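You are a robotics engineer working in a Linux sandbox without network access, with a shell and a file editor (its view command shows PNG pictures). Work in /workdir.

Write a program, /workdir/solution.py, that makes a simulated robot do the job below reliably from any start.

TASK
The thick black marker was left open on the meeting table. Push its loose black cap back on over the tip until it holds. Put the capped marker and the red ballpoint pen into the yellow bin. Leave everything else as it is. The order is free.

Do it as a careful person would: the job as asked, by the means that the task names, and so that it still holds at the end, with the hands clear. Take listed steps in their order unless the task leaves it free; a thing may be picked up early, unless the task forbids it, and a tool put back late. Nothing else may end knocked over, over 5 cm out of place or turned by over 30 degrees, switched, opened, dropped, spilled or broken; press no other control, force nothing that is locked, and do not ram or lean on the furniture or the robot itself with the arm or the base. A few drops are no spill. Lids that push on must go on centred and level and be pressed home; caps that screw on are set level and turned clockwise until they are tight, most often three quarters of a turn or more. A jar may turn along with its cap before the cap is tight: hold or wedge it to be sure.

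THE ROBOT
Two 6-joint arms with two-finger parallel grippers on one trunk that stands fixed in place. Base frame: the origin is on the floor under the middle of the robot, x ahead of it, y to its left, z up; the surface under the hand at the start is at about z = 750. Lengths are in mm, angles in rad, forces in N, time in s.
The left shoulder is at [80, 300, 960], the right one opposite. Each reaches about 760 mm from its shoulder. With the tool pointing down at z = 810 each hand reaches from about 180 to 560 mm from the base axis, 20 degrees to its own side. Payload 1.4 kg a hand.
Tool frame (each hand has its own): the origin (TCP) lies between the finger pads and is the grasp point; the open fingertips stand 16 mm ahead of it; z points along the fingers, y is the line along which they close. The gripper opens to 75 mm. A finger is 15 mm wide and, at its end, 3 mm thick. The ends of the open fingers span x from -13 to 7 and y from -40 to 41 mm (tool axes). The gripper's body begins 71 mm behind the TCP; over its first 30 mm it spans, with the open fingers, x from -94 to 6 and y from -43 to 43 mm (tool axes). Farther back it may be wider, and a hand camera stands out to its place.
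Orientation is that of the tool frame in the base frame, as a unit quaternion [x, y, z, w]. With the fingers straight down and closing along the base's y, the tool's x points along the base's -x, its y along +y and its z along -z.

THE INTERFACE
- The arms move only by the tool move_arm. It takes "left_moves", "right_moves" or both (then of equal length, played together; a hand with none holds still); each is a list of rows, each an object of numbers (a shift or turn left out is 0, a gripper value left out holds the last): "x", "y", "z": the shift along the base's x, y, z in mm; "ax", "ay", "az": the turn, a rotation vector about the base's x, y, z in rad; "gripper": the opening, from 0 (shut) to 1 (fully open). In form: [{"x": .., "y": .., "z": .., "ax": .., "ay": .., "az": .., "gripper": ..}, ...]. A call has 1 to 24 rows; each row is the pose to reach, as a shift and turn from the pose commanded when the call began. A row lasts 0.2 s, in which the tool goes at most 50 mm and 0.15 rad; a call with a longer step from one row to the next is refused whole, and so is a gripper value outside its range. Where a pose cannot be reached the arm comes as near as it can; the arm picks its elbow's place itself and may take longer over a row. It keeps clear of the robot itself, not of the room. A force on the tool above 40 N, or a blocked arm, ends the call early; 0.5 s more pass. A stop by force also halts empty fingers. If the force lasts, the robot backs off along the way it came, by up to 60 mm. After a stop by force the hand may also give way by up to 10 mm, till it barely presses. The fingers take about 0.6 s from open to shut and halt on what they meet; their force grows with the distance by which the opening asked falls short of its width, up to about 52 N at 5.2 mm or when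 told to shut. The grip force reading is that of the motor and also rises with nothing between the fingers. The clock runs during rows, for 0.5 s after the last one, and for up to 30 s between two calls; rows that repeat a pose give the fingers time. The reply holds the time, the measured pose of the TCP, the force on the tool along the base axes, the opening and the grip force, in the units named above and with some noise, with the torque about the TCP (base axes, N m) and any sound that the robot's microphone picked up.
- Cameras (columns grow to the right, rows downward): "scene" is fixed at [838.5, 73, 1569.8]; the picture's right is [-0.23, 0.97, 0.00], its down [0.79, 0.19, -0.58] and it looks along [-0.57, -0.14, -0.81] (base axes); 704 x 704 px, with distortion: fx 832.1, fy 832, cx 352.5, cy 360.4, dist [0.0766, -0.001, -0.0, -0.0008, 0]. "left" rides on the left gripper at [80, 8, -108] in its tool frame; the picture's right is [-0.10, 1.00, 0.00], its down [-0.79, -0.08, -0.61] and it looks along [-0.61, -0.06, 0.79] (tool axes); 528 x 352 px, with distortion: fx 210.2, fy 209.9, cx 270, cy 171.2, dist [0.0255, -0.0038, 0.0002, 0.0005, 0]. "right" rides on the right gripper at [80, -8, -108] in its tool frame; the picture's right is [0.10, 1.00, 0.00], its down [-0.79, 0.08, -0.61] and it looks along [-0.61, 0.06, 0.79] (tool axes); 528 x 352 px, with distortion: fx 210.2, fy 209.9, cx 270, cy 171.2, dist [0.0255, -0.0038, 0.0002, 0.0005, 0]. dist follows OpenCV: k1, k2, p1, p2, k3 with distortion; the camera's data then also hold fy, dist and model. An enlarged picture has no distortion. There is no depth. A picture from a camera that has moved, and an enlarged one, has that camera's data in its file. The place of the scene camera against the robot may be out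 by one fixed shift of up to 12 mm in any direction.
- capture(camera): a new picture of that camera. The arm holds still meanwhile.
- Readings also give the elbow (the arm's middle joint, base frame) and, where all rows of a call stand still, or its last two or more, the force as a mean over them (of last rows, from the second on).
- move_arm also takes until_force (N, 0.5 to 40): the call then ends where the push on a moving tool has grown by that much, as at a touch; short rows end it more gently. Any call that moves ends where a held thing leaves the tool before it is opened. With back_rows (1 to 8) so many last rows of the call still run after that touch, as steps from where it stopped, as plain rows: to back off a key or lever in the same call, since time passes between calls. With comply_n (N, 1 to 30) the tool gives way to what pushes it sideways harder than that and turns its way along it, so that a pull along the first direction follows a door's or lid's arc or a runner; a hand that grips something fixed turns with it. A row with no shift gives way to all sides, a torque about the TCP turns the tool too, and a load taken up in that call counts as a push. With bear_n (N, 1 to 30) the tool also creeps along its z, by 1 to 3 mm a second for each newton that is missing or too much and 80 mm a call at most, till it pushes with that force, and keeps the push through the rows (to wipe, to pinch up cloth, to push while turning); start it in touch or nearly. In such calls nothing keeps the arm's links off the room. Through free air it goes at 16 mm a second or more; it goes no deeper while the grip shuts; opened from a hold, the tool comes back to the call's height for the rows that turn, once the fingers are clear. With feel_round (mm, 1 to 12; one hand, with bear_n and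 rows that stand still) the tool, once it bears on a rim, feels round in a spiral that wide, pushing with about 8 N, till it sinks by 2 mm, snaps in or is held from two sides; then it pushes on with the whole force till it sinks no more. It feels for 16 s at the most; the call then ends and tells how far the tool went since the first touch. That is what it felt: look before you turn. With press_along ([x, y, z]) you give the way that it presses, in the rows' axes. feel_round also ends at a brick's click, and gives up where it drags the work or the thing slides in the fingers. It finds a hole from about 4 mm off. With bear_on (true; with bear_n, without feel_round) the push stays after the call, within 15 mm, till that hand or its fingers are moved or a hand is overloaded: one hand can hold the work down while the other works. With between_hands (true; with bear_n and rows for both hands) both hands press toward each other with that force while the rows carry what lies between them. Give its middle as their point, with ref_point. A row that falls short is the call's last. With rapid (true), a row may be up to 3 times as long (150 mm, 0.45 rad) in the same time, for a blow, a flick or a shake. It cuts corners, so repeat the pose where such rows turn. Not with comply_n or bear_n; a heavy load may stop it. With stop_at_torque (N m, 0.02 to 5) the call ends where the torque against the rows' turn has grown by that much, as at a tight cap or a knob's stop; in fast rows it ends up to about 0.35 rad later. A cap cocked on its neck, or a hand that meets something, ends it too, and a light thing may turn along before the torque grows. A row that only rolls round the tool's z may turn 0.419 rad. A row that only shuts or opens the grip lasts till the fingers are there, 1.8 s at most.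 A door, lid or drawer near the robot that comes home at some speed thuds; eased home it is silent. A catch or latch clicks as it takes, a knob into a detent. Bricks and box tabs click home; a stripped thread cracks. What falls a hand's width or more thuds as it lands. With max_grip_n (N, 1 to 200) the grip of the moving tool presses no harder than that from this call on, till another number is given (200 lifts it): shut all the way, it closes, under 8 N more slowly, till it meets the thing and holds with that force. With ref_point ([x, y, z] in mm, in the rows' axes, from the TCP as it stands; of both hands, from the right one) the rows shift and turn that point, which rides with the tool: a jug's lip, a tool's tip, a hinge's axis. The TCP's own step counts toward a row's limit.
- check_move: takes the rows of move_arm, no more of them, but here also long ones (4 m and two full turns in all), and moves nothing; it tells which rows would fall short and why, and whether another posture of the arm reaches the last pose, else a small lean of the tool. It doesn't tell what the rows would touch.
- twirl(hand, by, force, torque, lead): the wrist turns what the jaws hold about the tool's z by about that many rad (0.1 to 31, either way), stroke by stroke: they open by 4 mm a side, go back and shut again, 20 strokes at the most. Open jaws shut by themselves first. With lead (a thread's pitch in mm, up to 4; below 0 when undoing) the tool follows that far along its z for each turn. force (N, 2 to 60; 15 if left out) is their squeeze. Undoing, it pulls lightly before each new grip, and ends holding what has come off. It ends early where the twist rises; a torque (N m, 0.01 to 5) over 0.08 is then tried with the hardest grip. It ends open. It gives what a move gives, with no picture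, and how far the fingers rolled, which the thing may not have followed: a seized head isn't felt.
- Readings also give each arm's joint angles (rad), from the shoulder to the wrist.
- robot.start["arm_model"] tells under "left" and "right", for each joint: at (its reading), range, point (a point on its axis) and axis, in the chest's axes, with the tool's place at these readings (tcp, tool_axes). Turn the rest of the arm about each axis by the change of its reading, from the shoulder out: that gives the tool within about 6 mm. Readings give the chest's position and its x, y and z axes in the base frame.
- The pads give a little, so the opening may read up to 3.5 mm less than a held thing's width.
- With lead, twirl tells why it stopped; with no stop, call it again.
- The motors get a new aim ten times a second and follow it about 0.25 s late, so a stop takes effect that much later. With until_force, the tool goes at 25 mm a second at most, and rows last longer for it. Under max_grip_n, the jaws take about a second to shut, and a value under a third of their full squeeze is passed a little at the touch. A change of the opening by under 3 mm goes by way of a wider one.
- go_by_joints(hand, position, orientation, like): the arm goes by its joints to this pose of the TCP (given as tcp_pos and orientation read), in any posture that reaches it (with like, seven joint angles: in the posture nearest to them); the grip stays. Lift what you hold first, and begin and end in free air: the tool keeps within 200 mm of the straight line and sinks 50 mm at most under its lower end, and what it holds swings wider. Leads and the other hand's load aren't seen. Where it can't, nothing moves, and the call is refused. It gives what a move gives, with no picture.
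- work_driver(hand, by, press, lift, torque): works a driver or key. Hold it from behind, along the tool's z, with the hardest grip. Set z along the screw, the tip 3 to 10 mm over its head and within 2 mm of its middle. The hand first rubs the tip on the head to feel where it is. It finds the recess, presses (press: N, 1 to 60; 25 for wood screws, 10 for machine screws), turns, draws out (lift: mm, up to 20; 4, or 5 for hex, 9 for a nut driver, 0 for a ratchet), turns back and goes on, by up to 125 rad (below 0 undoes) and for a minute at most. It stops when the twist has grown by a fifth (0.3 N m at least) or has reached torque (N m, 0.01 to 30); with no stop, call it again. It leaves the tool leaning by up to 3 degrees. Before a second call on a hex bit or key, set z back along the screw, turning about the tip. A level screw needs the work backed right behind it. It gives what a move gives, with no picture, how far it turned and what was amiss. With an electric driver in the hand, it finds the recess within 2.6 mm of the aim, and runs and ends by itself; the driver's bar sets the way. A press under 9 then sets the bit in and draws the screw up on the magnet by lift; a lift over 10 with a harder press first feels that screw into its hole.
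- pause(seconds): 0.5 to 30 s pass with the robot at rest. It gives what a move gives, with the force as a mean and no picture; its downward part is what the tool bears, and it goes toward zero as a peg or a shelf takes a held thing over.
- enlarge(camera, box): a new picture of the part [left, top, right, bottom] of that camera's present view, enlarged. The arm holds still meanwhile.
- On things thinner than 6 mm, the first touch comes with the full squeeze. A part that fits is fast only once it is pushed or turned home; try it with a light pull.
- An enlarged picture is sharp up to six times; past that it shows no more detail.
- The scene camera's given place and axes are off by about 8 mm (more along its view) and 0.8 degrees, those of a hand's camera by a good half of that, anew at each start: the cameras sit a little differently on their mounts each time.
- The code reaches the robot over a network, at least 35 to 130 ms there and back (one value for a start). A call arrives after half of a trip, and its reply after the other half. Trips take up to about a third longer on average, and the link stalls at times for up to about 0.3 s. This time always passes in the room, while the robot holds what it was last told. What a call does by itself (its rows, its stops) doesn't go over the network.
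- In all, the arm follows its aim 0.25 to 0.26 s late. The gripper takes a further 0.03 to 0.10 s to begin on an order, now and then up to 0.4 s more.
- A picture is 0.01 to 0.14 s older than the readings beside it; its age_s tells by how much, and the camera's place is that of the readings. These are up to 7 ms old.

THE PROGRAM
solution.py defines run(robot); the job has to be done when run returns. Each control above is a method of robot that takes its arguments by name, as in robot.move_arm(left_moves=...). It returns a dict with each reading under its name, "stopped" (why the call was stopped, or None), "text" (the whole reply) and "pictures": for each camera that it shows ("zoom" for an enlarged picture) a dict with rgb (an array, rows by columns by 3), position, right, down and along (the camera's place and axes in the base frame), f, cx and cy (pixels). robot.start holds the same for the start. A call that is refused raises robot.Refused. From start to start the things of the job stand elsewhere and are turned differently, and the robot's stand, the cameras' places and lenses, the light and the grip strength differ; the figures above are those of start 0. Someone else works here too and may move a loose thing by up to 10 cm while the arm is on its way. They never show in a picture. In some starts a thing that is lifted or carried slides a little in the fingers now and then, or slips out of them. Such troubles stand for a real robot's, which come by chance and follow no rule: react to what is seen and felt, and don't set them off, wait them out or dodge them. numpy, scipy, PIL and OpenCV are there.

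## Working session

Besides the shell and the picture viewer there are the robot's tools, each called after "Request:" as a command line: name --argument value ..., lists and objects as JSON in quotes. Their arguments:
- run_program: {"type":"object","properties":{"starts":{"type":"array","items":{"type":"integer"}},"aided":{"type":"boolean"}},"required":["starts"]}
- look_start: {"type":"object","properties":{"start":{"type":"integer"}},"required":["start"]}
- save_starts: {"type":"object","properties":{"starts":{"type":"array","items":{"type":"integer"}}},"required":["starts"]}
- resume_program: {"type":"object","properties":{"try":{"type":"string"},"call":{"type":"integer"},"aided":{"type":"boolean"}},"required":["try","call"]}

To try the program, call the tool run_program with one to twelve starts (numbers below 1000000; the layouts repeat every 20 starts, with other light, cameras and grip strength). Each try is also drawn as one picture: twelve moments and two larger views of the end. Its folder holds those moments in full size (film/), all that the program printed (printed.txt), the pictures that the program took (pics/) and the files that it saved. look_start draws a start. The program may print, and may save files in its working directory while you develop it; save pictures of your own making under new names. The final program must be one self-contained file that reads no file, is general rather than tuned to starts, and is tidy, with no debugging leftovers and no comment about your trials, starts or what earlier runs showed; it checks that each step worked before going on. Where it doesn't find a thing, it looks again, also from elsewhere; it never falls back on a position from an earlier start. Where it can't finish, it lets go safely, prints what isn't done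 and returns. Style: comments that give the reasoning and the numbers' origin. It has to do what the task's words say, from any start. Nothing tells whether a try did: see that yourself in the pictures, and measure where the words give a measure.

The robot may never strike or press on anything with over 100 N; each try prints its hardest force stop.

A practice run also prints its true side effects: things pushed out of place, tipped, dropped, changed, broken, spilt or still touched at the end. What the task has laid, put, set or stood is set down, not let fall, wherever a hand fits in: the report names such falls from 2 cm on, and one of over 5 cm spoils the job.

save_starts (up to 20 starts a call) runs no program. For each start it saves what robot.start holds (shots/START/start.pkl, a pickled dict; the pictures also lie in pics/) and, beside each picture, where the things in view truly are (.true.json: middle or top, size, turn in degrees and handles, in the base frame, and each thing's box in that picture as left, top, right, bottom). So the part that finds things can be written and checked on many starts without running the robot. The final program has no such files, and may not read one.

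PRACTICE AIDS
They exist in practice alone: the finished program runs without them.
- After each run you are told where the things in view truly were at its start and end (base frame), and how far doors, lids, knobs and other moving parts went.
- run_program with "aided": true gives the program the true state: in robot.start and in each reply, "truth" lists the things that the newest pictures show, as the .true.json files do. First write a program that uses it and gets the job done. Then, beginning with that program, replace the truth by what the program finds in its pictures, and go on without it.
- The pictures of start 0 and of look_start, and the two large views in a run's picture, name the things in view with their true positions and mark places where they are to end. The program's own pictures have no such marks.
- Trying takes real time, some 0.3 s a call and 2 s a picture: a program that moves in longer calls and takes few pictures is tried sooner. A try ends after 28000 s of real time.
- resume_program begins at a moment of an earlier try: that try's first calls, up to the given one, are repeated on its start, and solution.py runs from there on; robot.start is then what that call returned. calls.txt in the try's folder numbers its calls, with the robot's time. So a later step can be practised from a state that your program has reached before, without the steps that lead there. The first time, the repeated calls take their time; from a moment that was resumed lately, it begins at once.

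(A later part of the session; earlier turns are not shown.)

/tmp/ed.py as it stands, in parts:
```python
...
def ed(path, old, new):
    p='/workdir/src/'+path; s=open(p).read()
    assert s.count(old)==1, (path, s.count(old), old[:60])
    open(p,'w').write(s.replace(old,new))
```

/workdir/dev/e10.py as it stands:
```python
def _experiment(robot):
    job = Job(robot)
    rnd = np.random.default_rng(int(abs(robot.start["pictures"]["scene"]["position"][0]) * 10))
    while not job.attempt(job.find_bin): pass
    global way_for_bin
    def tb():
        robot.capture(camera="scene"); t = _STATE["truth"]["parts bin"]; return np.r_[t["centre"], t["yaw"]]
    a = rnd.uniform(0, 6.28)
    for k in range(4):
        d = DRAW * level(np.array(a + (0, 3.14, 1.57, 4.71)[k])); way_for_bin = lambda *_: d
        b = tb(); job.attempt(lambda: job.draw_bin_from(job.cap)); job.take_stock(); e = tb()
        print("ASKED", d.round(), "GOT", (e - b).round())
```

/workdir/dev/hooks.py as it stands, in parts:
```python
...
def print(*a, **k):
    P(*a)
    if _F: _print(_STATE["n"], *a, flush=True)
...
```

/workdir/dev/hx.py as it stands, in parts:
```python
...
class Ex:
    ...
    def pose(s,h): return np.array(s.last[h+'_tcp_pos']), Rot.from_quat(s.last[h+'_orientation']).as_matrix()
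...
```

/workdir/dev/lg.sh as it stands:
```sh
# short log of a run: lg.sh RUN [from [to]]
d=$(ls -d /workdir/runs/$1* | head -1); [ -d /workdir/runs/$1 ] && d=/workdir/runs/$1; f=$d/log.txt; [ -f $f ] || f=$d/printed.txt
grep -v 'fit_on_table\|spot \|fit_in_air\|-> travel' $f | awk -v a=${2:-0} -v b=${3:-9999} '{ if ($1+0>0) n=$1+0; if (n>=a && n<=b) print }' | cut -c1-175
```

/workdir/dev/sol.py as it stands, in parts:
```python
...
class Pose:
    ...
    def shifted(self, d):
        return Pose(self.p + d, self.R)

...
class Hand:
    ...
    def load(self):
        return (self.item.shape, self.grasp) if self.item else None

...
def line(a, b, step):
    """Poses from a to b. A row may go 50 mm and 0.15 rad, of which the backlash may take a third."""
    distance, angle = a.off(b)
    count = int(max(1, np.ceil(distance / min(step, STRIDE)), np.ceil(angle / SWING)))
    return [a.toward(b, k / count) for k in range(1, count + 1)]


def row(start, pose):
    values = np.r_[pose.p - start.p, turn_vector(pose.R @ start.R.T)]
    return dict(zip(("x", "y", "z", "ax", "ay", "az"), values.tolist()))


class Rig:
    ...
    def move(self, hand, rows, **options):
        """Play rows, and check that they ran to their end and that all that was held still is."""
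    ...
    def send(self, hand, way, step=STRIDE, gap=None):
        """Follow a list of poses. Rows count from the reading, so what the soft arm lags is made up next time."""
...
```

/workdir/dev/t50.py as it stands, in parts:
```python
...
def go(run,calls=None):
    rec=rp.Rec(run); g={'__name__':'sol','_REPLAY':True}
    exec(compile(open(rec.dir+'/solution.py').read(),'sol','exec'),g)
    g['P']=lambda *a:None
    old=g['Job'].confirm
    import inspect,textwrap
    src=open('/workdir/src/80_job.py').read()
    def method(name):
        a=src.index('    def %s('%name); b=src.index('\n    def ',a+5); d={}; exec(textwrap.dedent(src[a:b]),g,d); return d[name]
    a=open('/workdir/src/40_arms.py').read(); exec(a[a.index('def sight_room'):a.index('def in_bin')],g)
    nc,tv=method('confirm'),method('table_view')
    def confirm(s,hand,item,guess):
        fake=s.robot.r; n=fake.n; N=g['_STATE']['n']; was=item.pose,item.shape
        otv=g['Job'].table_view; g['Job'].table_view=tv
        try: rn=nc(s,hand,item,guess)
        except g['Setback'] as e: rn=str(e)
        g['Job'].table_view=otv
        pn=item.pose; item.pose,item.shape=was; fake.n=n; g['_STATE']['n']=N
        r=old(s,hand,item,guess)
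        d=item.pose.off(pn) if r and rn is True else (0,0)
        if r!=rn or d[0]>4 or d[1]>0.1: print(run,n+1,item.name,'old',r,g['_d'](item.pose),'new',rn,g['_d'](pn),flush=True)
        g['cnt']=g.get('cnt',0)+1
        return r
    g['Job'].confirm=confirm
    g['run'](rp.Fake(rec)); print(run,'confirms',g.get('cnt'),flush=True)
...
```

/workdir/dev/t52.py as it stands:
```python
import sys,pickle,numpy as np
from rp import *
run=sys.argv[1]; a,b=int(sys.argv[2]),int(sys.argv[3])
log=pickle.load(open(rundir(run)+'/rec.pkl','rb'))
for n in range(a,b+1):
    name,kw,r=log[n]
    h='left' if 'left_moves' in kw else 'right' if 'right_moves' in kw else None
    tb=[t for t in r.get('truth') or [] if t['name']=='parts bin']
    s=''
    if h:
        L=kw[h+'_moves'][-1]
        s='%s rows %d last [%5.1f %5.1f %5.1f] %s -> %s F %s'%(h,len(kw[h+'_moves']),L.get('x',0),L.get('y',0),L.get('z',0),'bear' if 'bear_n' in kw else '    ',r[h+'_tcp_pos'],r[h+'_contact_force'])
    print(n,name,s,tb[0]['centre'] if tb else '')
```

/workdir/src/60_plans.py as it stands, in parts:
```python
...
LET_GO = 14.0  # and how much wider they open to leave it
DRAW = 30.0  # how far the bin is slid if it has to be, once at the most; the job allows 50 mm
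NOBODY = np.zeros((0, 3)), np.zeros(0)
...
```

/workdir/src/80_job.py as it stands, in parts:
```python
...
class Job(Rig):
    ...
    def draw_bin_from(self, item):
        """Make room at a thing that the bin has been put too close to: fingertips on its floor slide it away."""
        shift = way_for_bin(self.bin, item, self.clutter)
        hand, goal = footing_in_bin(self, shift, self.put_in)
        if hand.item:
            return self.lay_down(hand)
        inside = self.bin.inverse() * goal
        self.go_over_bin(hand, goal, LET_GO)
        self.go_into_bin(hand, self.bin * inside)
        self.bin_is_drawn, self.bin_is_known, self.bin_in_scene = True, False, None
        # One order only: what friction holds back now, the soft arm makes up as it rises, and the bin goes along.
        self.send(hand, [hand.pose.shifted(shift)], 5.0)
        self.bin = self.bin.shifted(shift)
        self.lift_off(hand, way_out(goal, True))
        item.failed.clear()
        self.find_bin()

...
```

Request:
run_program --starts '[17,19,10,37,39,2]' --aided true

```text
start 17: the program ran to its end; ended at 168 s after 94 calls; force stops 0; side effects: none; picture: runs/032_start17/film.png
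truly, at the start (base frame, mm): permanent marker middle [319.0, 202.0, 758.0], turned -97.0 degrees; parts bin middle [509.0, 26.0, 805.0], turned -174.0 degrees; ballpoint pen middle [374.0, -137.0, 755.0], turned -70.0 degrees; pencil middle [460.0, 269.0, 754.0], turned -85.0 degrees; red pen button middle [308.0, -162.0, 755.0], slid to -0.0 (shut 0.0, open 5.0); marker cap middle [301.0, 0.0, 771.0], turned -90.0 degrees; usb charger middle [704.0, 55.0, 685.0], turned -90.0 degrees; cable box lid middle [706.0, 0.0, 748.0], turned to -0.0 degrees (shut 0.0, open 105.0)
truly, at the end (base frame, mm): permanent marker middle [319.0, 202.0, 758.0], turned -97.0 degrees; parts bin middle [526.0, 30.0, 805.0], turned -176.0 degrees; ballpoint pen middle [374.0, -137.0, 755.0], turned -70.0 degrees; pencil middle [460.0, 269.0, 754.0], turned -85.0 degrees; red pen button middle [308.0, -162.0, 755.0], slid to -0.0 (shut 0.0, open 5.0); marker cap middle [301.0, 0.0, 771.0], turned -90.0 degrees; cable box lid middle [706.0, 0.0, 748.0], turned to -0.0 degrees (shut 0.0, open 105.0)
truly, parts that move: red pen button slides from 0 (shut) to 5 (open) mm: -0 at the start, -0 to -0 on the way, -0 at the end; cable box lid turns from 0 (shut) to 105 (open) degrees: -0 at the start, -0 to -0 on the way, -0 at the end
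27 ASKED [28.  9.  0.] GOT [25.  6.  0.  0.]
50 ASKED [-28.  -9.   0.] GOT [-15.  -3.   0.   1.]
72 ASKED [-9. 28.  0.] GOT [-5. 14.  0. -3.]
94 ASKED [  9. -28.   0.] GOT [ 12. -13.   0.   0.]

start 19: the program ran to its end; ended at 178 s after 95 calls; force stops 0; side effects: none; picture: runs/032_start19/film.png
truly, at the start (base frame, mm): permanent marker middle [319.0, 202.0, 758.0], turned -97.0 degrees; parts bin middle [492.0, 53.0, 805.0], turned -86.0 degrees; ballpoint pen middle [374.0, -137.0, 755.0], turned -70.0 degrees; pencil middle [460.0, 269.0, 754.0], turned -85.0 degrees; red pen button middle [308.0, -162.0, 755.0], slid to -0.0 (shut 0.0, open 5.0); marker cap middle [301.0, 0.0, 771.0], turned -90.0 degrees; cable box lid middle [706.0, 0.0, 748.0], turned to -0.0 degrees (shut 0.0, open 105.0)
truly, at the end (base frame, mm): permanent marker middle [319.0, 202.0, 758.0], turned -97.0 degrees; parts bin middle [496.0, 74.0, 805.0], turned -85.0 degrees; ballpoint pen middle [374.0, -137.0, 755.0], turned -70.0 degrees; pencil middle [460.0, 269.0, 754.0], turned -85.0 degrees; red pen button middle [308.0, -162.0, 755.0], slid to -0.0 (shut 0.0, open 5.0); marker cap middle [301.0, 0.0, 771.0], turned -90.0 degrees
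truly, parts that move: red pen button slides from 0 (shut) to 5 (open) mm: -0 at the start, -0 to -0 on the way, -0 at the end; cable box lid turns from 0 (shut) to 105 (open) degrees: -0 at the start, -0 to -0 on the way, -0 at the end
29 ASKED [ -7. -29.   0.] GOT [ -4. -14.   0.  -1.]
49 ASKED [ 7. 29.  0.] GOT [ 9. 24.  0.  1.]
72 ASKED [29. -7.  0.] GOT [13.  3.  0.  2.]
95 ASKED [-29.   7.   0.] GOT [-14.   8.   0.  -1.]

start 10: the program ran to its end; ended at 190 s after 102 calls; force stops 0; side effects: none; picture: runs/032_start10/film.png
truly, at the start (base frame, mm): permanent marker middle [369.0, 202.0, 758.0], turned -97.0 degrees; parts bin middle [557.0, -6.0, 805.0], turned -4.0 degrees; ballpoint pen middle [424.0, -137.0, 755.0], turned -70.0 degrees; pencil middle [510.0, 269.0, 754.0], turned -85.0 degrees; red pen button middle [358.0, -162.0, 755.0], slid to -0.0 (shut 0.0, open 5.0); marker cap middle [351.0, 0.0, 771.0], turned -90.0 degrees
truly, at the end (base frame, mm): permanent marker middle [369.0, 202.0, 758.0], turned -97.0 degrees; parts bin middle [571.0, -7.0, 805.0], turned -3.0 degrees; ballpoint pen middle [424.0, -137.0, 755.0], turned -70.0 degrees; pencil middle [510.0, 269.0, 754.0], turned -85.0 degrees; red pen button middle [358.0, -162.0, 755.0], slid to -0.0 (shut 0.0, open 5.0); marker cap middle [351.0, 0.0, 771.0], turned -90.0 degrees
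truly, parts that move: red pen button slides from 0 (shut) to 5 (open) mm: -0 at the start, -0 to -0 on the way, -0 at the end; cable box lid turns from 0 (shut) to 105 (open) degrees: -0 at the start, -0 to -0 on the way, -0 at the end
31 ASKED [-29.  -8.   0.] GOT [-17.  -6.   0.   0.]
55 ASKED [29.  8.  0.] GOT [24. 11.  0.  0.]
78 ASKED [  8. -29.   0.] GOT [  7. -13.   0.   1.]
102 ASKED [-7. 29.  0.] GOT [0. 7. 0. 0.]

start 37: the program ran to its end; ended at 176 s after 98 calls; force stops 0; side effects: none; picture: runs/032_start37/film.png
truly, at the start (base frame, mm): permanent marker middle [319.0, 202.0, 758.0], turned -97.0 degrees; parts bin middle [509.0, 26.0, 805.0], turned -174.0 degrees; ballpoint pen middle [374.0, -137.0, 755.0], turned -70.0 degrees; pencil middle [460.0, 269.0, 754.0], turned -85.0 degrees; red pen button middle [308.0, -162.0, 755.0], slid to -0.0 (shut 0.0, open 5.0); marker cap middle [301.0, 0.0, 771.0], turned -90.0 degrees; cable box lid middle [706.0, 0.0, 748.0], turned to -0.0 degrees (shut 0.0, open 105.0)
truly, at the end (base frame, mm): permanent marker middle [319.0, 202.0, 758.0], turned -97.0 degrees; parts bin middle [511.0, 17.0, 805.0], turned -173.0 degrees; ballpoint pen middle [374.0, -137.0, 755.0], turned -70.0 degrees; pencil middle [460.0, 269.0, 754.0], turned -85.0 degrees; red pen button middle [308.0, -162.0, 755.0], slid to -0.0 (shut 0.0, open 5.0); marker cap middle [301.0, 0.0, 771.0], turned -90.0 degrees; cable box lid middle [706.0, 0.0, 748.0], turned to -0.0 degrees (shut 0.0, open 105.0)
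truly, parts that move: red pen button slides from 0 (shut) to 5 (open) mm: -0 at the start, -0 to -0 on the way, -0 at the end; cable box lid turns from 0 (shut) to 105 (open) degrees: -0 at the start, -0 to -0 on the way, -0 at the end
26 ASKED [ 24. -18.   0.] GOT [ 16. -10.   0.   1.]
50 ASKED [-24.  18.   0.] GOT [-15.  10.   0.  -3.]
75 ASKED [18. 24.  0.] GOT [8. 3. 0. 0.]
98 ASKED [-18. -24.   0.] GOT [ -7. -12.   0.   3.]

start 39: the program ran to its end; ended at 197 s after 102 calls; force stops 0; side effects: none; picture: runs/032_start39/film.png
truly, at the start (base frame, mm): permanent marker middle [319.0, 202.0, 758.0], turned -97.0 degrees; parts bin middle [492.0, 53.0, 805.0], turned -86.0 degrees; ballpoint pen middle [374.0, -137.0, 755.0], turned -70.0 degrees; pencil middle [460.0, 269.0, 754.0], turned -85.0 degrees; red pen button middle [308.0, -162.0, 755.0], slid to -0.0 (shut 0.0, open 5.0); marker cap middle [301.0, 0.0, 771.0], turned -90.0 degrees; cable box lid middle [706.0, 0.0, 748.0], turned to -0.0 degrees (shut 0.0, open 105.0)
truly, at the end (base frame, mm): permanent marker middle [319.0, 202.0, 758.0], turned -97.0 degrees; parts bin middle [542.0, 3.0, 805.0], turned -86.0 degrees; ballpoint pen middle [374.0, -137.0, 755.0], turned -70.0 degrees; pencil middle [460.0, 269.0, 754.0], turned -85.0 degrees; red pen button middle [308.0, -162.0, 755.0], slid to -0.0 (shut 0.0, open 5.0); marker cap middle [301.0, 0.0, 771.0], turned -90.0 degrees
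truly, parts that move: red pen button slides from 0 (shut) to 5 (open) mm: -0 at the start, -0 to -0 on the way, -0 at the end; cable box lid turns from 0 (shut) to 105 (open) degrees: -0 at the start, -0 to -0 on the way, -0 at the end
5 Setback: the bin has been moved.
35 ASKED [-29.   9.   0.] GOT [-8.  9.  0. -1.]
59 ASKED [28. -9.  0.] GOT [18.  0.  0.  2.]
80 ASKED [ -9. -28.   0.] GOT [ -6. -12.   0.   0.]
102 ASKED [ 9. 28.  0.] GOT [ 8. 17.  0.  0.]

start 2: the program ran to its end; ended at 187 s after 104 calls; force stops 0; side effects: yellow bin was pushed out of place; picture: runs/032_start2/film.png
truly, at the start (base frame, mm): permanent marker middle [319.0, 102.0, 758.0], turned -97.0 degrees; parts bin middle [567.0, -110.0, 805.0], turned 88.0 degrees; ballpoint pen middle [374.0, -237.0, 755.0], turned -70.0 degrees; red pen button middle [308.0, -262.0, 755.0], slid to -0.0 (shut 0.0, open 5.0); pencil middle [460.0, 169.0, 754.0], turned -85.0 degrees; marker cap middle [301.0, -100.0, 771.0], turned -90.0 degrees; ballpoint pen middle [570.0, 595.0, 755.0], turned 169.0 degrees; cable box lid middle [706.0, -100.0, 748.0], turned to -0.0 degrees (shut 0.0, open 105.0); ballpoint pen middle [657.0, 618.0, 755.0], turned 26.0 degrees; clear pen button middle [584.0, 665.0, 755.0], slid to -0.0 (shut 0.0, open 5.0)
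truly, at the end (base frame, mm): permanent marker middle [319.0, 102.0, 758.0], turned -97.0 degrees; parts bin middle [545.0, -60.0, 805.0], turned 88.0 degrees; ballpoint pen middle [374.0, -237.0, 755.0], turned -70.0 degrees; red pen button middle [308.0, -262.0, 755.0], slid to -0.0 (shut 0.0, open 5.0); pencil middle [460.0, 169.0, 754.0], turned -85.0 degrees; marker cap middle [301.0, -100.0, 771.0], turned -90.0 degrees; cable box lid middle [706.0, -100.0, 748.0], turned to -0.0 degrees (shut 0.0, open 105.0)
truly, parts that move: red pen button slides from 0 (shut) to 5 (open) mm: -0 at the start, -0 to -0 on the way, -0 at the end; cable box lid turns from 0 (shut) to 105 (open) degrees: -0 at the start, -0 to -0 on the way, -0 at the end; clear pen button slides from 0 (shut) to 5 (open) mm: -0 at the start, -0 to -0 on the way, -0 at the end
7 Setback: the bin has been moved.
35 ASKED [ 11. -28.   0.] GOT [  8. -16.   0.   2.]
58 ASKED [-11.  28.   0.] GOT [0. 5. 0. 0.]
82 ASKED [28. 11.  0.] GOT [ 6.  1.  0. -2.]
104 ASKED [-28. -11.   0.] GOT [-15.  -8.   0.   0.]
```

```bash
cd /workdir/dev && python t52.py 032_start2 1 14; echo; python t52.py 032_start2 1 104 | awk '{print $1, $(NF-2), $(NF-1), $NF}' | awk '{k=$2" "$3; if (k!=p) print; p=k}'; echo; python t52.py 032_start39 1 12; bash lg.sh 032_start2 0 14
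```

```text
1 capture  [567.0, -110.0, 805.0]
2 move_arm right rows 23 last [126.0  48.0  53.4]      -> [520.2, -253.3, 941.1] F [-6.5, 1.6, -1.1] [567.0, -110.0, 805.0]
3 move_arm right rows 5 last [ 18.0  -6.4   1.9]      -> [538.2, -259.4, 941.4] F [-5.6, 2.9, -1.0] [567.0, -110.0, 805.0]
4 capture  [567.0, -110.0, 805.0]
5 move_arm right rows 23 last [-141.8 -39.3 -53.2]      -> [399.8, -300.4, 884.1] F [4.8, -1.1, 0.7] [546.0, -42.0, 805.0]
6 move_arm right rows 2 last [ -3.0  -2.3   0.5]      -> [396.0, -302.9, 884.5] F [5.5, -0.4, -0.7] [546.0, -42.0, 805.0]
7 capture  [546.0, -42.0, 805.0]
8 capture  [546.0, -42.0, 805.0]
9 move_arm left rows 21 last [152.4 -221.2  52.6]      -> [550.3, 85.3, 940.6] F [-13.9, 0.0, -1.3] [546.0, -42.0, 805.0]
10 capture  [546.0, -42.0, 805.0]
11 move_arm left rows 21 last [-153.0 222.0 -51.8]      -> [396.5, 301.3, 883.5] F [4.7, 0.0, 0.6] [546.0, -42.0, 805.0]
12 capture  [546.0, -42.0, 805.0]
13 capture  [546.0, -42.0, 805.0]
14 move_arm right rows 14 last [ 97.1 233.1  18.1]      -> [492.7, -70.4, 908.9] F [-10.9, -7.4, -3.1] [546.0, -42.0, 805.0]

1 [567.0, -110.0, 805.0]
5 [546.0, -42.0, 805.0]
22 [554.0, -57.0, 805.0]
23 [554.0, -58.0, 805.0]
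46 [554.0, -53.0, 805.0]
71 [560.0, -53.0, 805.0]
72 [560.0, -52.0, 805.0]
92 [547.0, -59.0, 805.0]
93 [545.0, -60.0, 805.0]

1 capture  [492.0, 53.0, 805.0]
2 move_arm left rows 21 last [ 96.4 -116.8  58.5]      -> [490.7, 184.6, 945.7] F [-5.7, 0.1, -0.3] [530.0, -11.0, 805.0]
3 capture  [530.0, -11.0, 805.0]
4 move_arm left rows 21 last [-94.3 116.6 -56.7]      -> [397.8, 300.4, 884.6] F [4.3, 0.1, -0.1] [530.0, -11.0, 805.0]
5 capture  [530.0, -11.0, 805.0]
6 capture  [530.0, -11.0, 805.0]
7 move_arm right rows 21 last [139.1 141.1  55.0]      -> [536.3, -157.3, 942.2] F [-6.6, 2.3, -0.3] [530.0, -11.0, 805.0]
8 capture  [530.0, -11.0, 805.0]
9 move_arm right rows 21 last [-137.4 -142.0 -54.6]      -> [399.3, -300.5, 881.4] F [3.9, -0.1, -0.7] [530.0, -11.0, 805.0]
10 capture  [530.0, -11.0, 805.0]
11 capture  [530.0, -11.0, 805.0]
12 move_arm right rows 24 last [129.0 193.5  26.0]      -> [530.8, -110.4, 916.7] F [-7.7, -1.9, -1.1] [530.0, -11.0, 805.0]
  0    0.0 find_bin
  1    0.0 overlook [ 575. -123.  815.] 190.0
  4    7.4   -> measure_bin True [575.9 -113.3 748.8] hd84 el0 tilt [0.1 1.8 0. ] TRUE [567.0, -110.0, 805.0] yaw 88.0 tilt 0
  7   14.4 Setback: the bin has been moved.
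  7   14.4 find_bin
  8   14.4 overlook [550. -58. 813.] 190.0
 10   19.8   -> measure_bin True [543.3 -43.4 751.1] hd87 el0 tilt [-1.2 -1.2  0. ] TRUE [546.0, -42.0, 805.0] yaw 88.0 tilt 0
 12   25.3   -> find_bin [543.3 -43.4 751.1] hd87 el0 TRUE [546.0, -42.0, 805.0] yaw 88.0 tilt 0
 13   25.3 draw_bin_from cap
```

View /workdir/runs/032_start2/film.png

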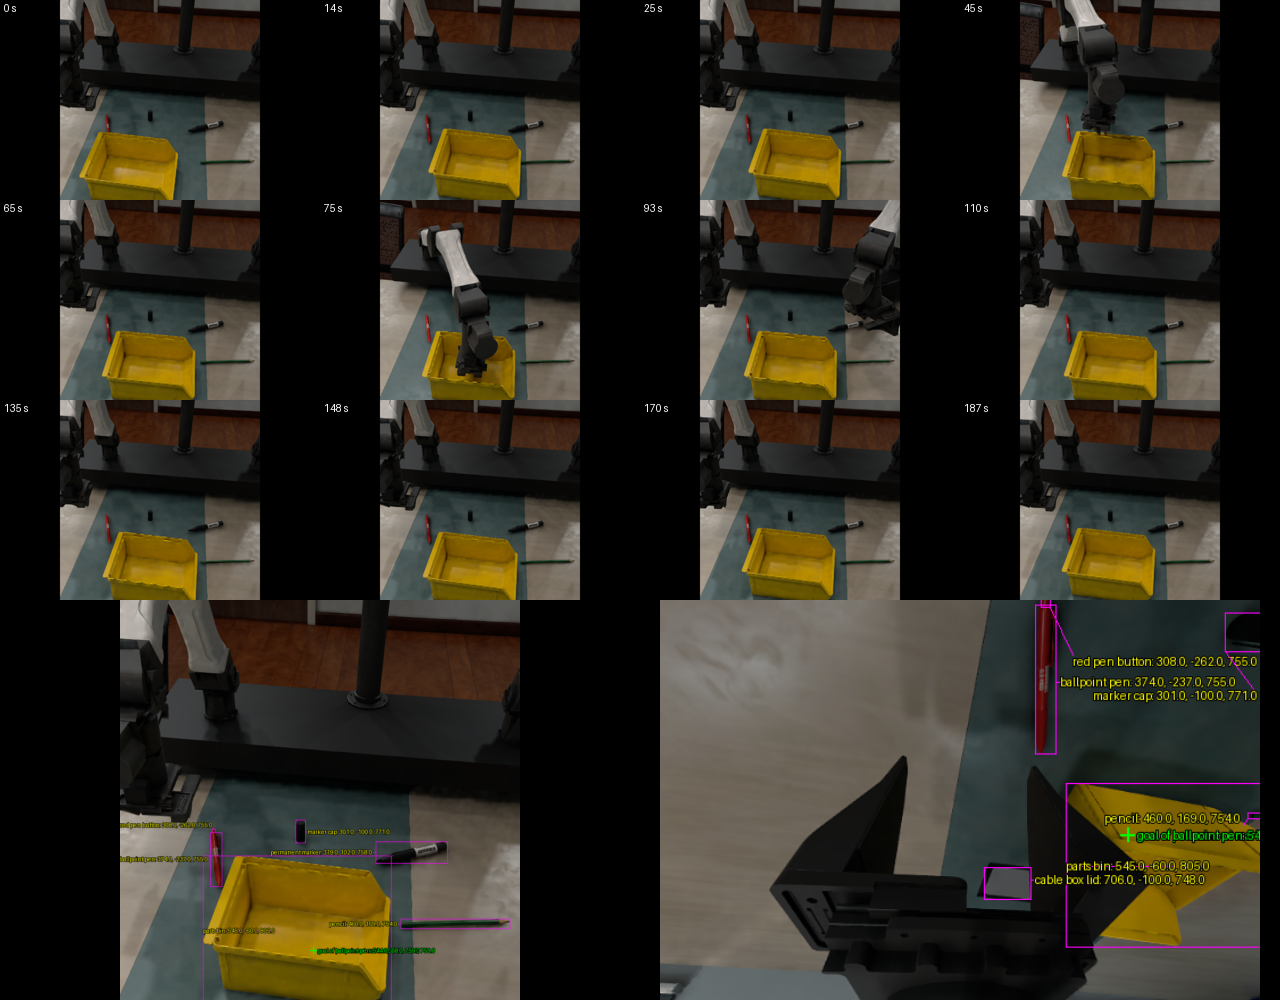

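```bash
cd /workdir/dev && cat > t53.py <<'EOF'
import glob,pickle,numpy as np,os,sys
for d in sorted(glob.glob('/workdir/runs/*')):
    f=d+'/rec.pkl'
    if not os.path.exists(f): continue
    try: log=pickle.load(open(f,'rb'))
    except Exception as e: continue
    prev=None; out=[]; first=None
    for n,(name,kw,r) in enumerate(log):
        tb=[t for t in r.get('truth') or [] if t['name']=='parts bin']
        if not tb: continue
        c=np.array(tb[0]['centre'][:2]+[tb[0]['yaw']])
        if first is None: first=c
        if prev is not None and np.linalg.norm((c-prev)[:2])>35:
            h='left' if 'left_moves' in kw else 'right' if 'right_moves' in kw else '?'
            out.append('call %d t%.0f %s %s->%s hand %s'%(n,r['time'],name,prev,c,r.get(h+'_tcp_pos')))
        prev=c
    if out: print(os.path.basename(d),out,'end',prev)
EOF
python t53.py; ls -d ../runs/*_start2 ../runs/*_start16 ../runs/*_start39
```

```text
010_start6 ['call 2 t6 move_arm [581. -41. 103.]->[541.  45. 101.] hand [469.7, -74.1, 926.2]'] end [541.  45. 101.]
015_start13 ['call 2 t6 move_arm [ 588. -139.  -93.]->[ 524. -207.  -92.] hand [557.1, -271.4, 942.5]'] end [ 521. -205.  -92.]
015_start19 ['call 2 t6 move_arm [492.  53. -86.]->[451.   0. -88.] hand [426.3, 93.5, 942.6]'] end [451.   5. -89.]
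017_start41 ['call 185 t316 move_arm [621. -47.   9.]->[583. -24.   7.] hand [467.3, 18.1, 902.3]'] end [583. -24.   7.]
018_start65 ['call 2 t6 move_arm [ 631. -134.   83.]->[ 598. -186.   87.] hand [564.2, -253.6, 933.3]'] end [ 598. -186.   87.]
018_start83 ['call 2 t6 move_arm [ 617. -105.    4.]->[584. -48.   4.] hand [492.3, -114.5, 950.7]'] end [586. -50.   4.]
019_start38 ['call 5 t14 move_arm [558. -50.   8.]->[514. -20.   8.] hand [425.3, -260.4, 886.3]'] end [514. -20.   8.]
021_start59 ['call 7 t18 move_arm [492.  53. -86.]->[453.  15. -86.] hand [350.9, -47.4, 895.6]'] end [453.  15. -86.]
026_start4 ['call 2 t6 move_arm [591. -94. -93.]->[584. -17. -92.] hand [547.4, -230.7, 932.2]'] end [584. -17. -92.]
026_start7 ['call 91 t146 move_arm [542. -11.   0.]->[553. -66.   0.] hand [397.0, -299.6, 890.0]'] end [553. -66.   0.]
028_start0 ['call 8 t20 move_arm [564.   4. -98.]->[474. -41. -98.] hand [491.5, 34.2, 924.2]', 'call 14 t32 move_arm [473. -42. -98.]->[440. -23. -90.] hand [448.8, 46.2, 861.9]'] end [409.   0. -80.]
028_start1 ['call 8 t19 move_arm [601. -35.   9.]->[593.  36.   8.] hand [485.4, -51.6, 926.1]', 'call 14 t33 move_arm [602.  29.   4.]->[538.  13.   3.] hand [423.1, -59.4, 863.7]', 'call 16 t36 move_arm [543.  16.   4.]->[504.   3.   8.] hand [385.1, -77.8, 911.5]'] end [504.   3.   8.]
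028_start10 ['call 12 t34 move_arm [549.  -6.  -4.]->[501.   6.  -4.] hand [385.2, -0.2, 848.7]'] end [501.   8.  -4.]
028_start11 ['call 10 t25 move_arm [535. -19.  -9.]->[473. -83.  -9.] hand [362.7, -64.1, 848.9]'] end [473. -83. -10.]
028_start15 ['call 12 t28 move_arm [543. -61.  23.]->[466. -80.  23.] hand [365.7, -120.2, 848.0]'] end [466. -79.  22.]
028_start16 ['call 12 t32 move_arm [573. -55. -85.]->[561. -11. -85.] hand [481.6, 1.1, 858.7]'] end [561. -11. -85.]
028_start17 ['call 10 t24 move_arm [ 510.   18. -174.]->[ 461.   -5. -173.] hand [448.0, 72.5, 846.9]'] end [ 465.    1. -173.]
028_start18 ['call 12 t32 move_arm [558. -50.   8.]->[464. -63.   8.] hand [351.3, -71.2, 843.5]'] end [462. -62.   7.]
028_start3 ['call 2 t6 move_arm [ 617. -105.    4.]->[565. -79.   4.] hand [485.3, -109.0, 949.5]', 'call 19 t47 move_arm [558. -80.   3.]->[505. -61.   3.] hand [398.6, -67.2, 850.1]'] end [509. -61.   4.]
028_start7 ['call 10 t26 move_arm [547. -10.   0.]->[507. -50.   1.] hand [396.1, -61.4, 848.6]', 'call 13 t34 move_arm [507. -51.   1.]->[552.   4.   3.] hand [400.6, -300.1, 887.5]'] end [554.   7.   2.]
029_start10 ['call 12 t35 move_arm [548.  -5.  -4.]->[500.   5.  -4.] hand [384.4, 0.8, 850.9]'] end [504.   8.  -4.]
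029_start15 ['call 8 t18 move_arm [546. -59.  23.]->[520.   3.  22.] hand [442.5, -106.5, 920.6]', 'call 14 t30 move_arm [554.  18.  16.]->[453. -18.  24.] hand [390.9, -122.0, 806.2]'] end [453. -18.  24.]
029_start17 ['call 10 t24 move_arm [ 510.   18. -174.]->[ 460.   -6. -173.] hand [446.2, 71.6, 848.1]'] end [ 463.    4. -173.]
029_start37 ['call 10 t24 move_arm [ 509.   22. -174.]->[ 464.   42. -174.] hand [453.1, 119.7, 843.1]'] end [ 463.   42. -174.]
029_start57 ['call 10 t24 move_arm [ 510.   24. -173.]->[ 470.   -2. -173.] hand [475.4, 77.6, 856.8]'] end [ 470.   -2. -173.]
029_start77 ['call 10 t24 move_arm [ 510.   23. -173.]->[ 461.    1. -173.] hand [462.2, 81.1, 861.2]'] end [ 464.    5. -173.]
031_start16 ['call 2 t6 move_arm [576. -56. -85.]->[ 522. -114.  -85.] hand [479.0, -79.3, 925.3]'] end [ 494. -113.  -88.]
032_start2 ['call 5 t13 move_arm [ 567. -110.   88.]->[546. -42.  88.] hand [399.8, -300.4, 884.1]'] end [545. -60.  88.]
032_start39 ['call 2 t5 move_arm [492.  53. -86.]->[530. -11. -87.] hand [490.7, 184.6, 945.7]'] end [542.   3. -86.]
../runs/009_start2
../runs/010_start2
../runs/015_start16
../runs/026_start2
../runs/028_start16
../runs/031_start16
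../runs/032_start2
../runs/032_start39
```

```bash
cd /workdir/dev && python t52.py 032_start2 40 52; echo; python t52.py 032_start2 63 76; echo; python t52.py 032_start10 83 96; echo; python t52.py 032_start37 56 69
```

```text
40 move_arm right rows 2 last [  3.7   6.5   1.2]      -> [504.1, -56.3, 905.9] F [-7.0, -4.5, -1.7] [554.0, -58.0, 805.0]
41 move_arm right rows 5 last [ 17.1  -3.0 -71.0]      -> [521.6, -55.9, 836.3] F [-5.3, -2.1, 0.9] [554.0, -58.0, 805.0]
42 move_arm right rows 4 last [ 21.2  -0.6 -50.5]      -> [541.1, -56.0, 784.6] F [-7.2, -4.1, 0.1] [554.0, -58.0, 805.0]
43 move_arm right rows 2 last [ -4.8  -3.7  -6.1]      -> [538.0, -60.2, 777.3] F [-7.6, -3.3, 0.5] [554.0, -58.0, 805.0]
44 move_arm right rows 2 last [  1.5   3.4   8.3]      -> [537.8, -58.4, 776.1] F [5.5, 1.6, -1.3] [554.0, -58.0, 805.0]
45 move_arm right rows 8 last [  0.0   0.0   0.0] bear -> [537.4, -58.0, 772.7] F [-3.6, -2.0, 3.4] [554.0, -58.0, 805.0]
46 move_arm right rows 8 last [-12.7  27.8  -1.4]      -> [531.6, -33.1, 773.4] F [-7.1, -5.2, 1.9] [554.0, -53.0, 805.0]
47 move_arm right rows 3 last [  1.0   0.6  11.5]      -> [530.2, -31.4, 778.8] F [-7.5, -5.1, -0.1] [554.0, -53.0, 805.0]
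48 move_arm right rows 8 last [-34.1   0.5 137.2]      -> [495.5, -30.6, 899.9] F [0.9, -0.6, -2.6] [554.0, -53.0, 805.0]
49 move_arm right rows 17 last [-97.1 -272.9 -22.9]      -> [393.1, -301.4, 890.7] F [-4.8, 0.4, -0.1] [554.0, -53.0, 805.0]
50 capture  [554.0, -53.0, 805.0]
51 move_arm left rows 23 last [ 48.4 -111.3  18.4]      -> [444.0, 193.7, 907.0] F [-2.9, 3.0, -1.0] [554.0, -53.0, 805.0]
52 move_arm left rows 21 last [-63.4 -290.5  65.6]      -> [381.0, -95.4, 972.5] F [-2.3, 8.5, -1.8] [554.0, -53.0, 805.0]

63 move_arm left rows 2 last [  2.1  12.4   6.3]      -> [512.1, 72.6, 903.7] F [6.3, -3.3, 0.4] [554.0, -53.0, 805.0]
64 move_arm left rows 2 last [  4.1   1.1   9.2]      -> [515.9, 75.7, 915.1] F [2.2, -1.6, -0.8] [554.0, -53.0, 805.0]
65 move_arm left rows 2 last [ -0.7  -3.5  -7.9]      -> [516.3, 73.5, 915.0] F [-3.9, 0.5, -1.4] [554.0, -53.0, 805.0]
66 move_arm left rows 6 last [ 19.3 -34.2 -74.4]      -> [536.1, 41.0, 843.6] F [-2.7, 2.5, 0.7] [554.0, -53.0, 805.0]
67 move_arm left rows 5 last [ 17.3 -35.2 -57.5]      -> [557.0, 4.0, 788.3] F [-7.9, 4.8, 1.6] [554.0, -53.0, 805.0]
68 move_arm left rows 2 last [ -5.2   2.8   1.6]      -> [549.2, 8.2, 778.3] F [3.1, -1.5, -1.1] [554.0, -53.0, 805.0]
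69 move_arm left rows 2 last [  5.0  -2.9  11.3]      -> [552.0, 7.1, 782.9] F [1.7, 0.2, -1.5] [554.0, -53.0, 805.0]
70 move_arm left rows 8 last [  0.0   0.0   0.0] bear -> [558.7, 3.2, 779.5] F [0.0, -0.2, 0.9] [554.0, -53.0, 805.0]
71 move_arm left rows 7 last [ 26.4  14.3  -8.4]      -> [583.2, 10.8, 777.3] F [3.5, -3.3, 1.7] [560.0, -53.0, 805.0]
72 move_arm left rows 3 last [  1.5  -0.7  13.4]      -> [580.6, 12.3, 777.7] F [-6.6, 2.3, -0.2] [560.0, -52.0, 805.0]
73 move_arm left rows 3 last [  1.4  -0.7  13.3]      -> [580.6, 15.2, 781.3] F [13.7, -7.4, -2.1] [560.0, -52.0, 805.0]
74 move_arm left rows 9 last [-39.5  64.5 127.6]      -> [545.1, 79.2, 910.5] F [5.9, -2.4, 0.8] [560.0, -52.0, 805.0]
75 move_arm left rows 15 last [-147.8 225.2 -24.9]      -> [398.4, 304.0, 888.2] F [5.5, 0.8, 1.5] [560.0, -52.0, 805.0]
76 capture  [560.0, -52.0, 805.0]

83 move_arm right rows 2 last [ -6.5   3.6  -0.2]      -> [487.1, -33.7, 907.1] F [-7.4, -5.1, -2.5] [571.0, -14.0, 805.0]
84 move_arm right rows 5 last [ 20.4   2.6 -70.5]      -> [503.8, -27.4, 836.9] F [-6.6, -2.4, 0.1] [571.0, -14.0, 805.0]
85 move_arm right rows 4 last [ 24.6   3.8 -49.4]      -> [528.3, -22.4, 788.6] F [-10.7, -5.1, 0.6] [571.0, -14.0, 805.0]
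86 move_arm right rows 2 last [ -7.0  -4.6  -7.8]      -> [522.1, -26.3, 777.8] F [-11.8, -6.4, 0.7] [571.0, -14.0, 805.0]
87 move_arm right rows 2 last [  4.4   2.6  10.7]      -> [524.4, -27.1, 778.9] F [-3.5, -0.5, -1.1] [571.0, -14.0, 805.0]
88 move_arm right rows 8 last [  0.0   0.0   0.0] bear -> [528.0, -25.5, 774.7] F [8.2, 5.1, 3.9] [571.0, -14.0, 805.0]
89 move_arm right rows 8 last [-10.8  29.6  -3.4]      -> [525.6, -1.0, 775.1] F [-5.5, -5.4, 2.2] [571.0, -7.0, 805.0]
90 move_arm right rows 3 last [  0.2   0.1   8.8]      -> [522.1, 0.0, 775.6] F [-7.1, -5.1, 1.6] [571.0, -7.0, 805.0]
91 move_arm right rows 3 last [ -0.0  -0.0   7.9]      -> [522.7, 0.7, 783.9] F [-6.3, -4.7, 0.7] [571.0, -7.0, 805.0]
92 move_arm right rows 8 last [-32.0  -7.5 136.6]      -> [485.1, -6.3, 903.6] F [0.8, 0.1, -2.2] [571.0, -7.0, 805.0]
93 move_arm right rows 18 last [-86.1 -292.9 -27.1]      -> [397.2, -297.0, 890.4] F [-3.8, 1.6, 0.3] [571.0, -7.0, 805.0]
94 capture  [571.0, -7.0, 805.0]
95 move_arm left rows 23 last [104.9 -107.1  99.0]      -> [502.7, 194.8, 986.4] F [-4.9, -1.1, -1.3] [571.0, -7.0, 805.0]
96 move_arm left rows 5 last [ 24.2  -3.1  24.4]      -> [526.7, 192.0, 1010.6] F [-4.9, -2.1, -1.9] [571.0, -7.0, 805.0]

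56 move_arm left rows 2 last [  2.2  -1.2  11.2]      -> [405.8, 22.9, 906.1] F [-1.0, 0.7, -2.7] [510.0, 26.0, 805.0]
57 move_arm left rows 6 last [ 38.5   2.0 -79.9]      -> [443.7, 25.3, 837.1] F [-3.2, 2.7, 0.0] [510.0, 26.0, 805.0]
58 move_arm left rows 5 last [ 41.5   0.4 -58.0]      -> [485.5, 26.1, 780.2] F [-4.5, 3.7, 2.1] [510.0, 26.0, 805.0]
59 move_arm left rows 2 last [ -3.2   1.4  -3.0]      -> [485.2, 26.0, 778.6] F [-4.5, 3.3, 0.8] [510.0, 26.0, 805.0]
60 move_arm left rows 8 last [  0.0   0.0   0.0] bear -> [487.5, 23.7, 771.2] F [0.9, -1.0, 3.5] [511.0, 25.0, 805.0]
61 move_arm left rows 8 last [ 19.8  23.2   0.4]      -> [507.8, 42.3, 770.8] F [-2.2, -0.3, 3.5] [518.0, 29.0, 805.0]
62 move_arm left rows 3 last [ -0.4   0.3  14.7]      -> [508.0, 42.4, 771.3] F [-0.2, -1.0, -1.5] [518.0, 29.0, 805.0]
63 move_arm left rows 3 last [  1.0  -0.6  11.3]      -> [500.9, 49.4, 772.7] F [-3.2, 2.1, -1.6] [518.0, 29.0, 805.0]
64 move_arm left rows 3 last [  0.0   0.0   8.0]      -> [500.9, 49.5, 780.7] F [0.7, -0.1, -2.1] [518.0, 29.0, 805.0]
65 move_arm left rows 9 last [-74.3 -10.4 121.6]      -> [430.9, 41.5, 906.4] F [1.4, -0.2, -0.8] [518.0, 29.0, 805.0]
66 move_arm left rows 11 last [-33.6 259.8 -22.8]      -> [396.6, 297.4, 892.5] F [-1.9, -0.9, 0.5] [518.0, 29.0, 805.0]
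67 capture  [518.0, 29.0, 805.0]
68 move_arm right rows 23 last [ 33.7 126.4  23.5]      -> [433.4, -174.6, 910.4] F [-5.6, -4.1, -0.6] [518.0, 29.0, 805.0]
69 move_arm right rows 19 last [-75.0 248.2  65.9]      -> [358.5, 73.4, 976.0] F [-1.3, -6.4, -1.0] [518.0, 29.0, 805.0]
```

```bash
cd /workdir && python - <<'EOF'
import sys; sys.path.insert(0,'/tmp')
from ed import ed
ed('80_job.py', '''        self.send(hand, [hand.pose.shifted(shift)], 5.0)
''', '''        self.move(hand, [{"z": 0}] * 4 + [row(hand.pose, pose) for pose in line(hand.pose, hand.pose.shifted(shift), 4.0)],
                  bear_n=6, press_along=[0, 0, -1])
''')
ed('60_plans.py', 'DRAW = 30.0', 'DRAW = 35.0')
EOF
bash dev/build.sh dev dev/e10.py
```

```text
(no output)
```

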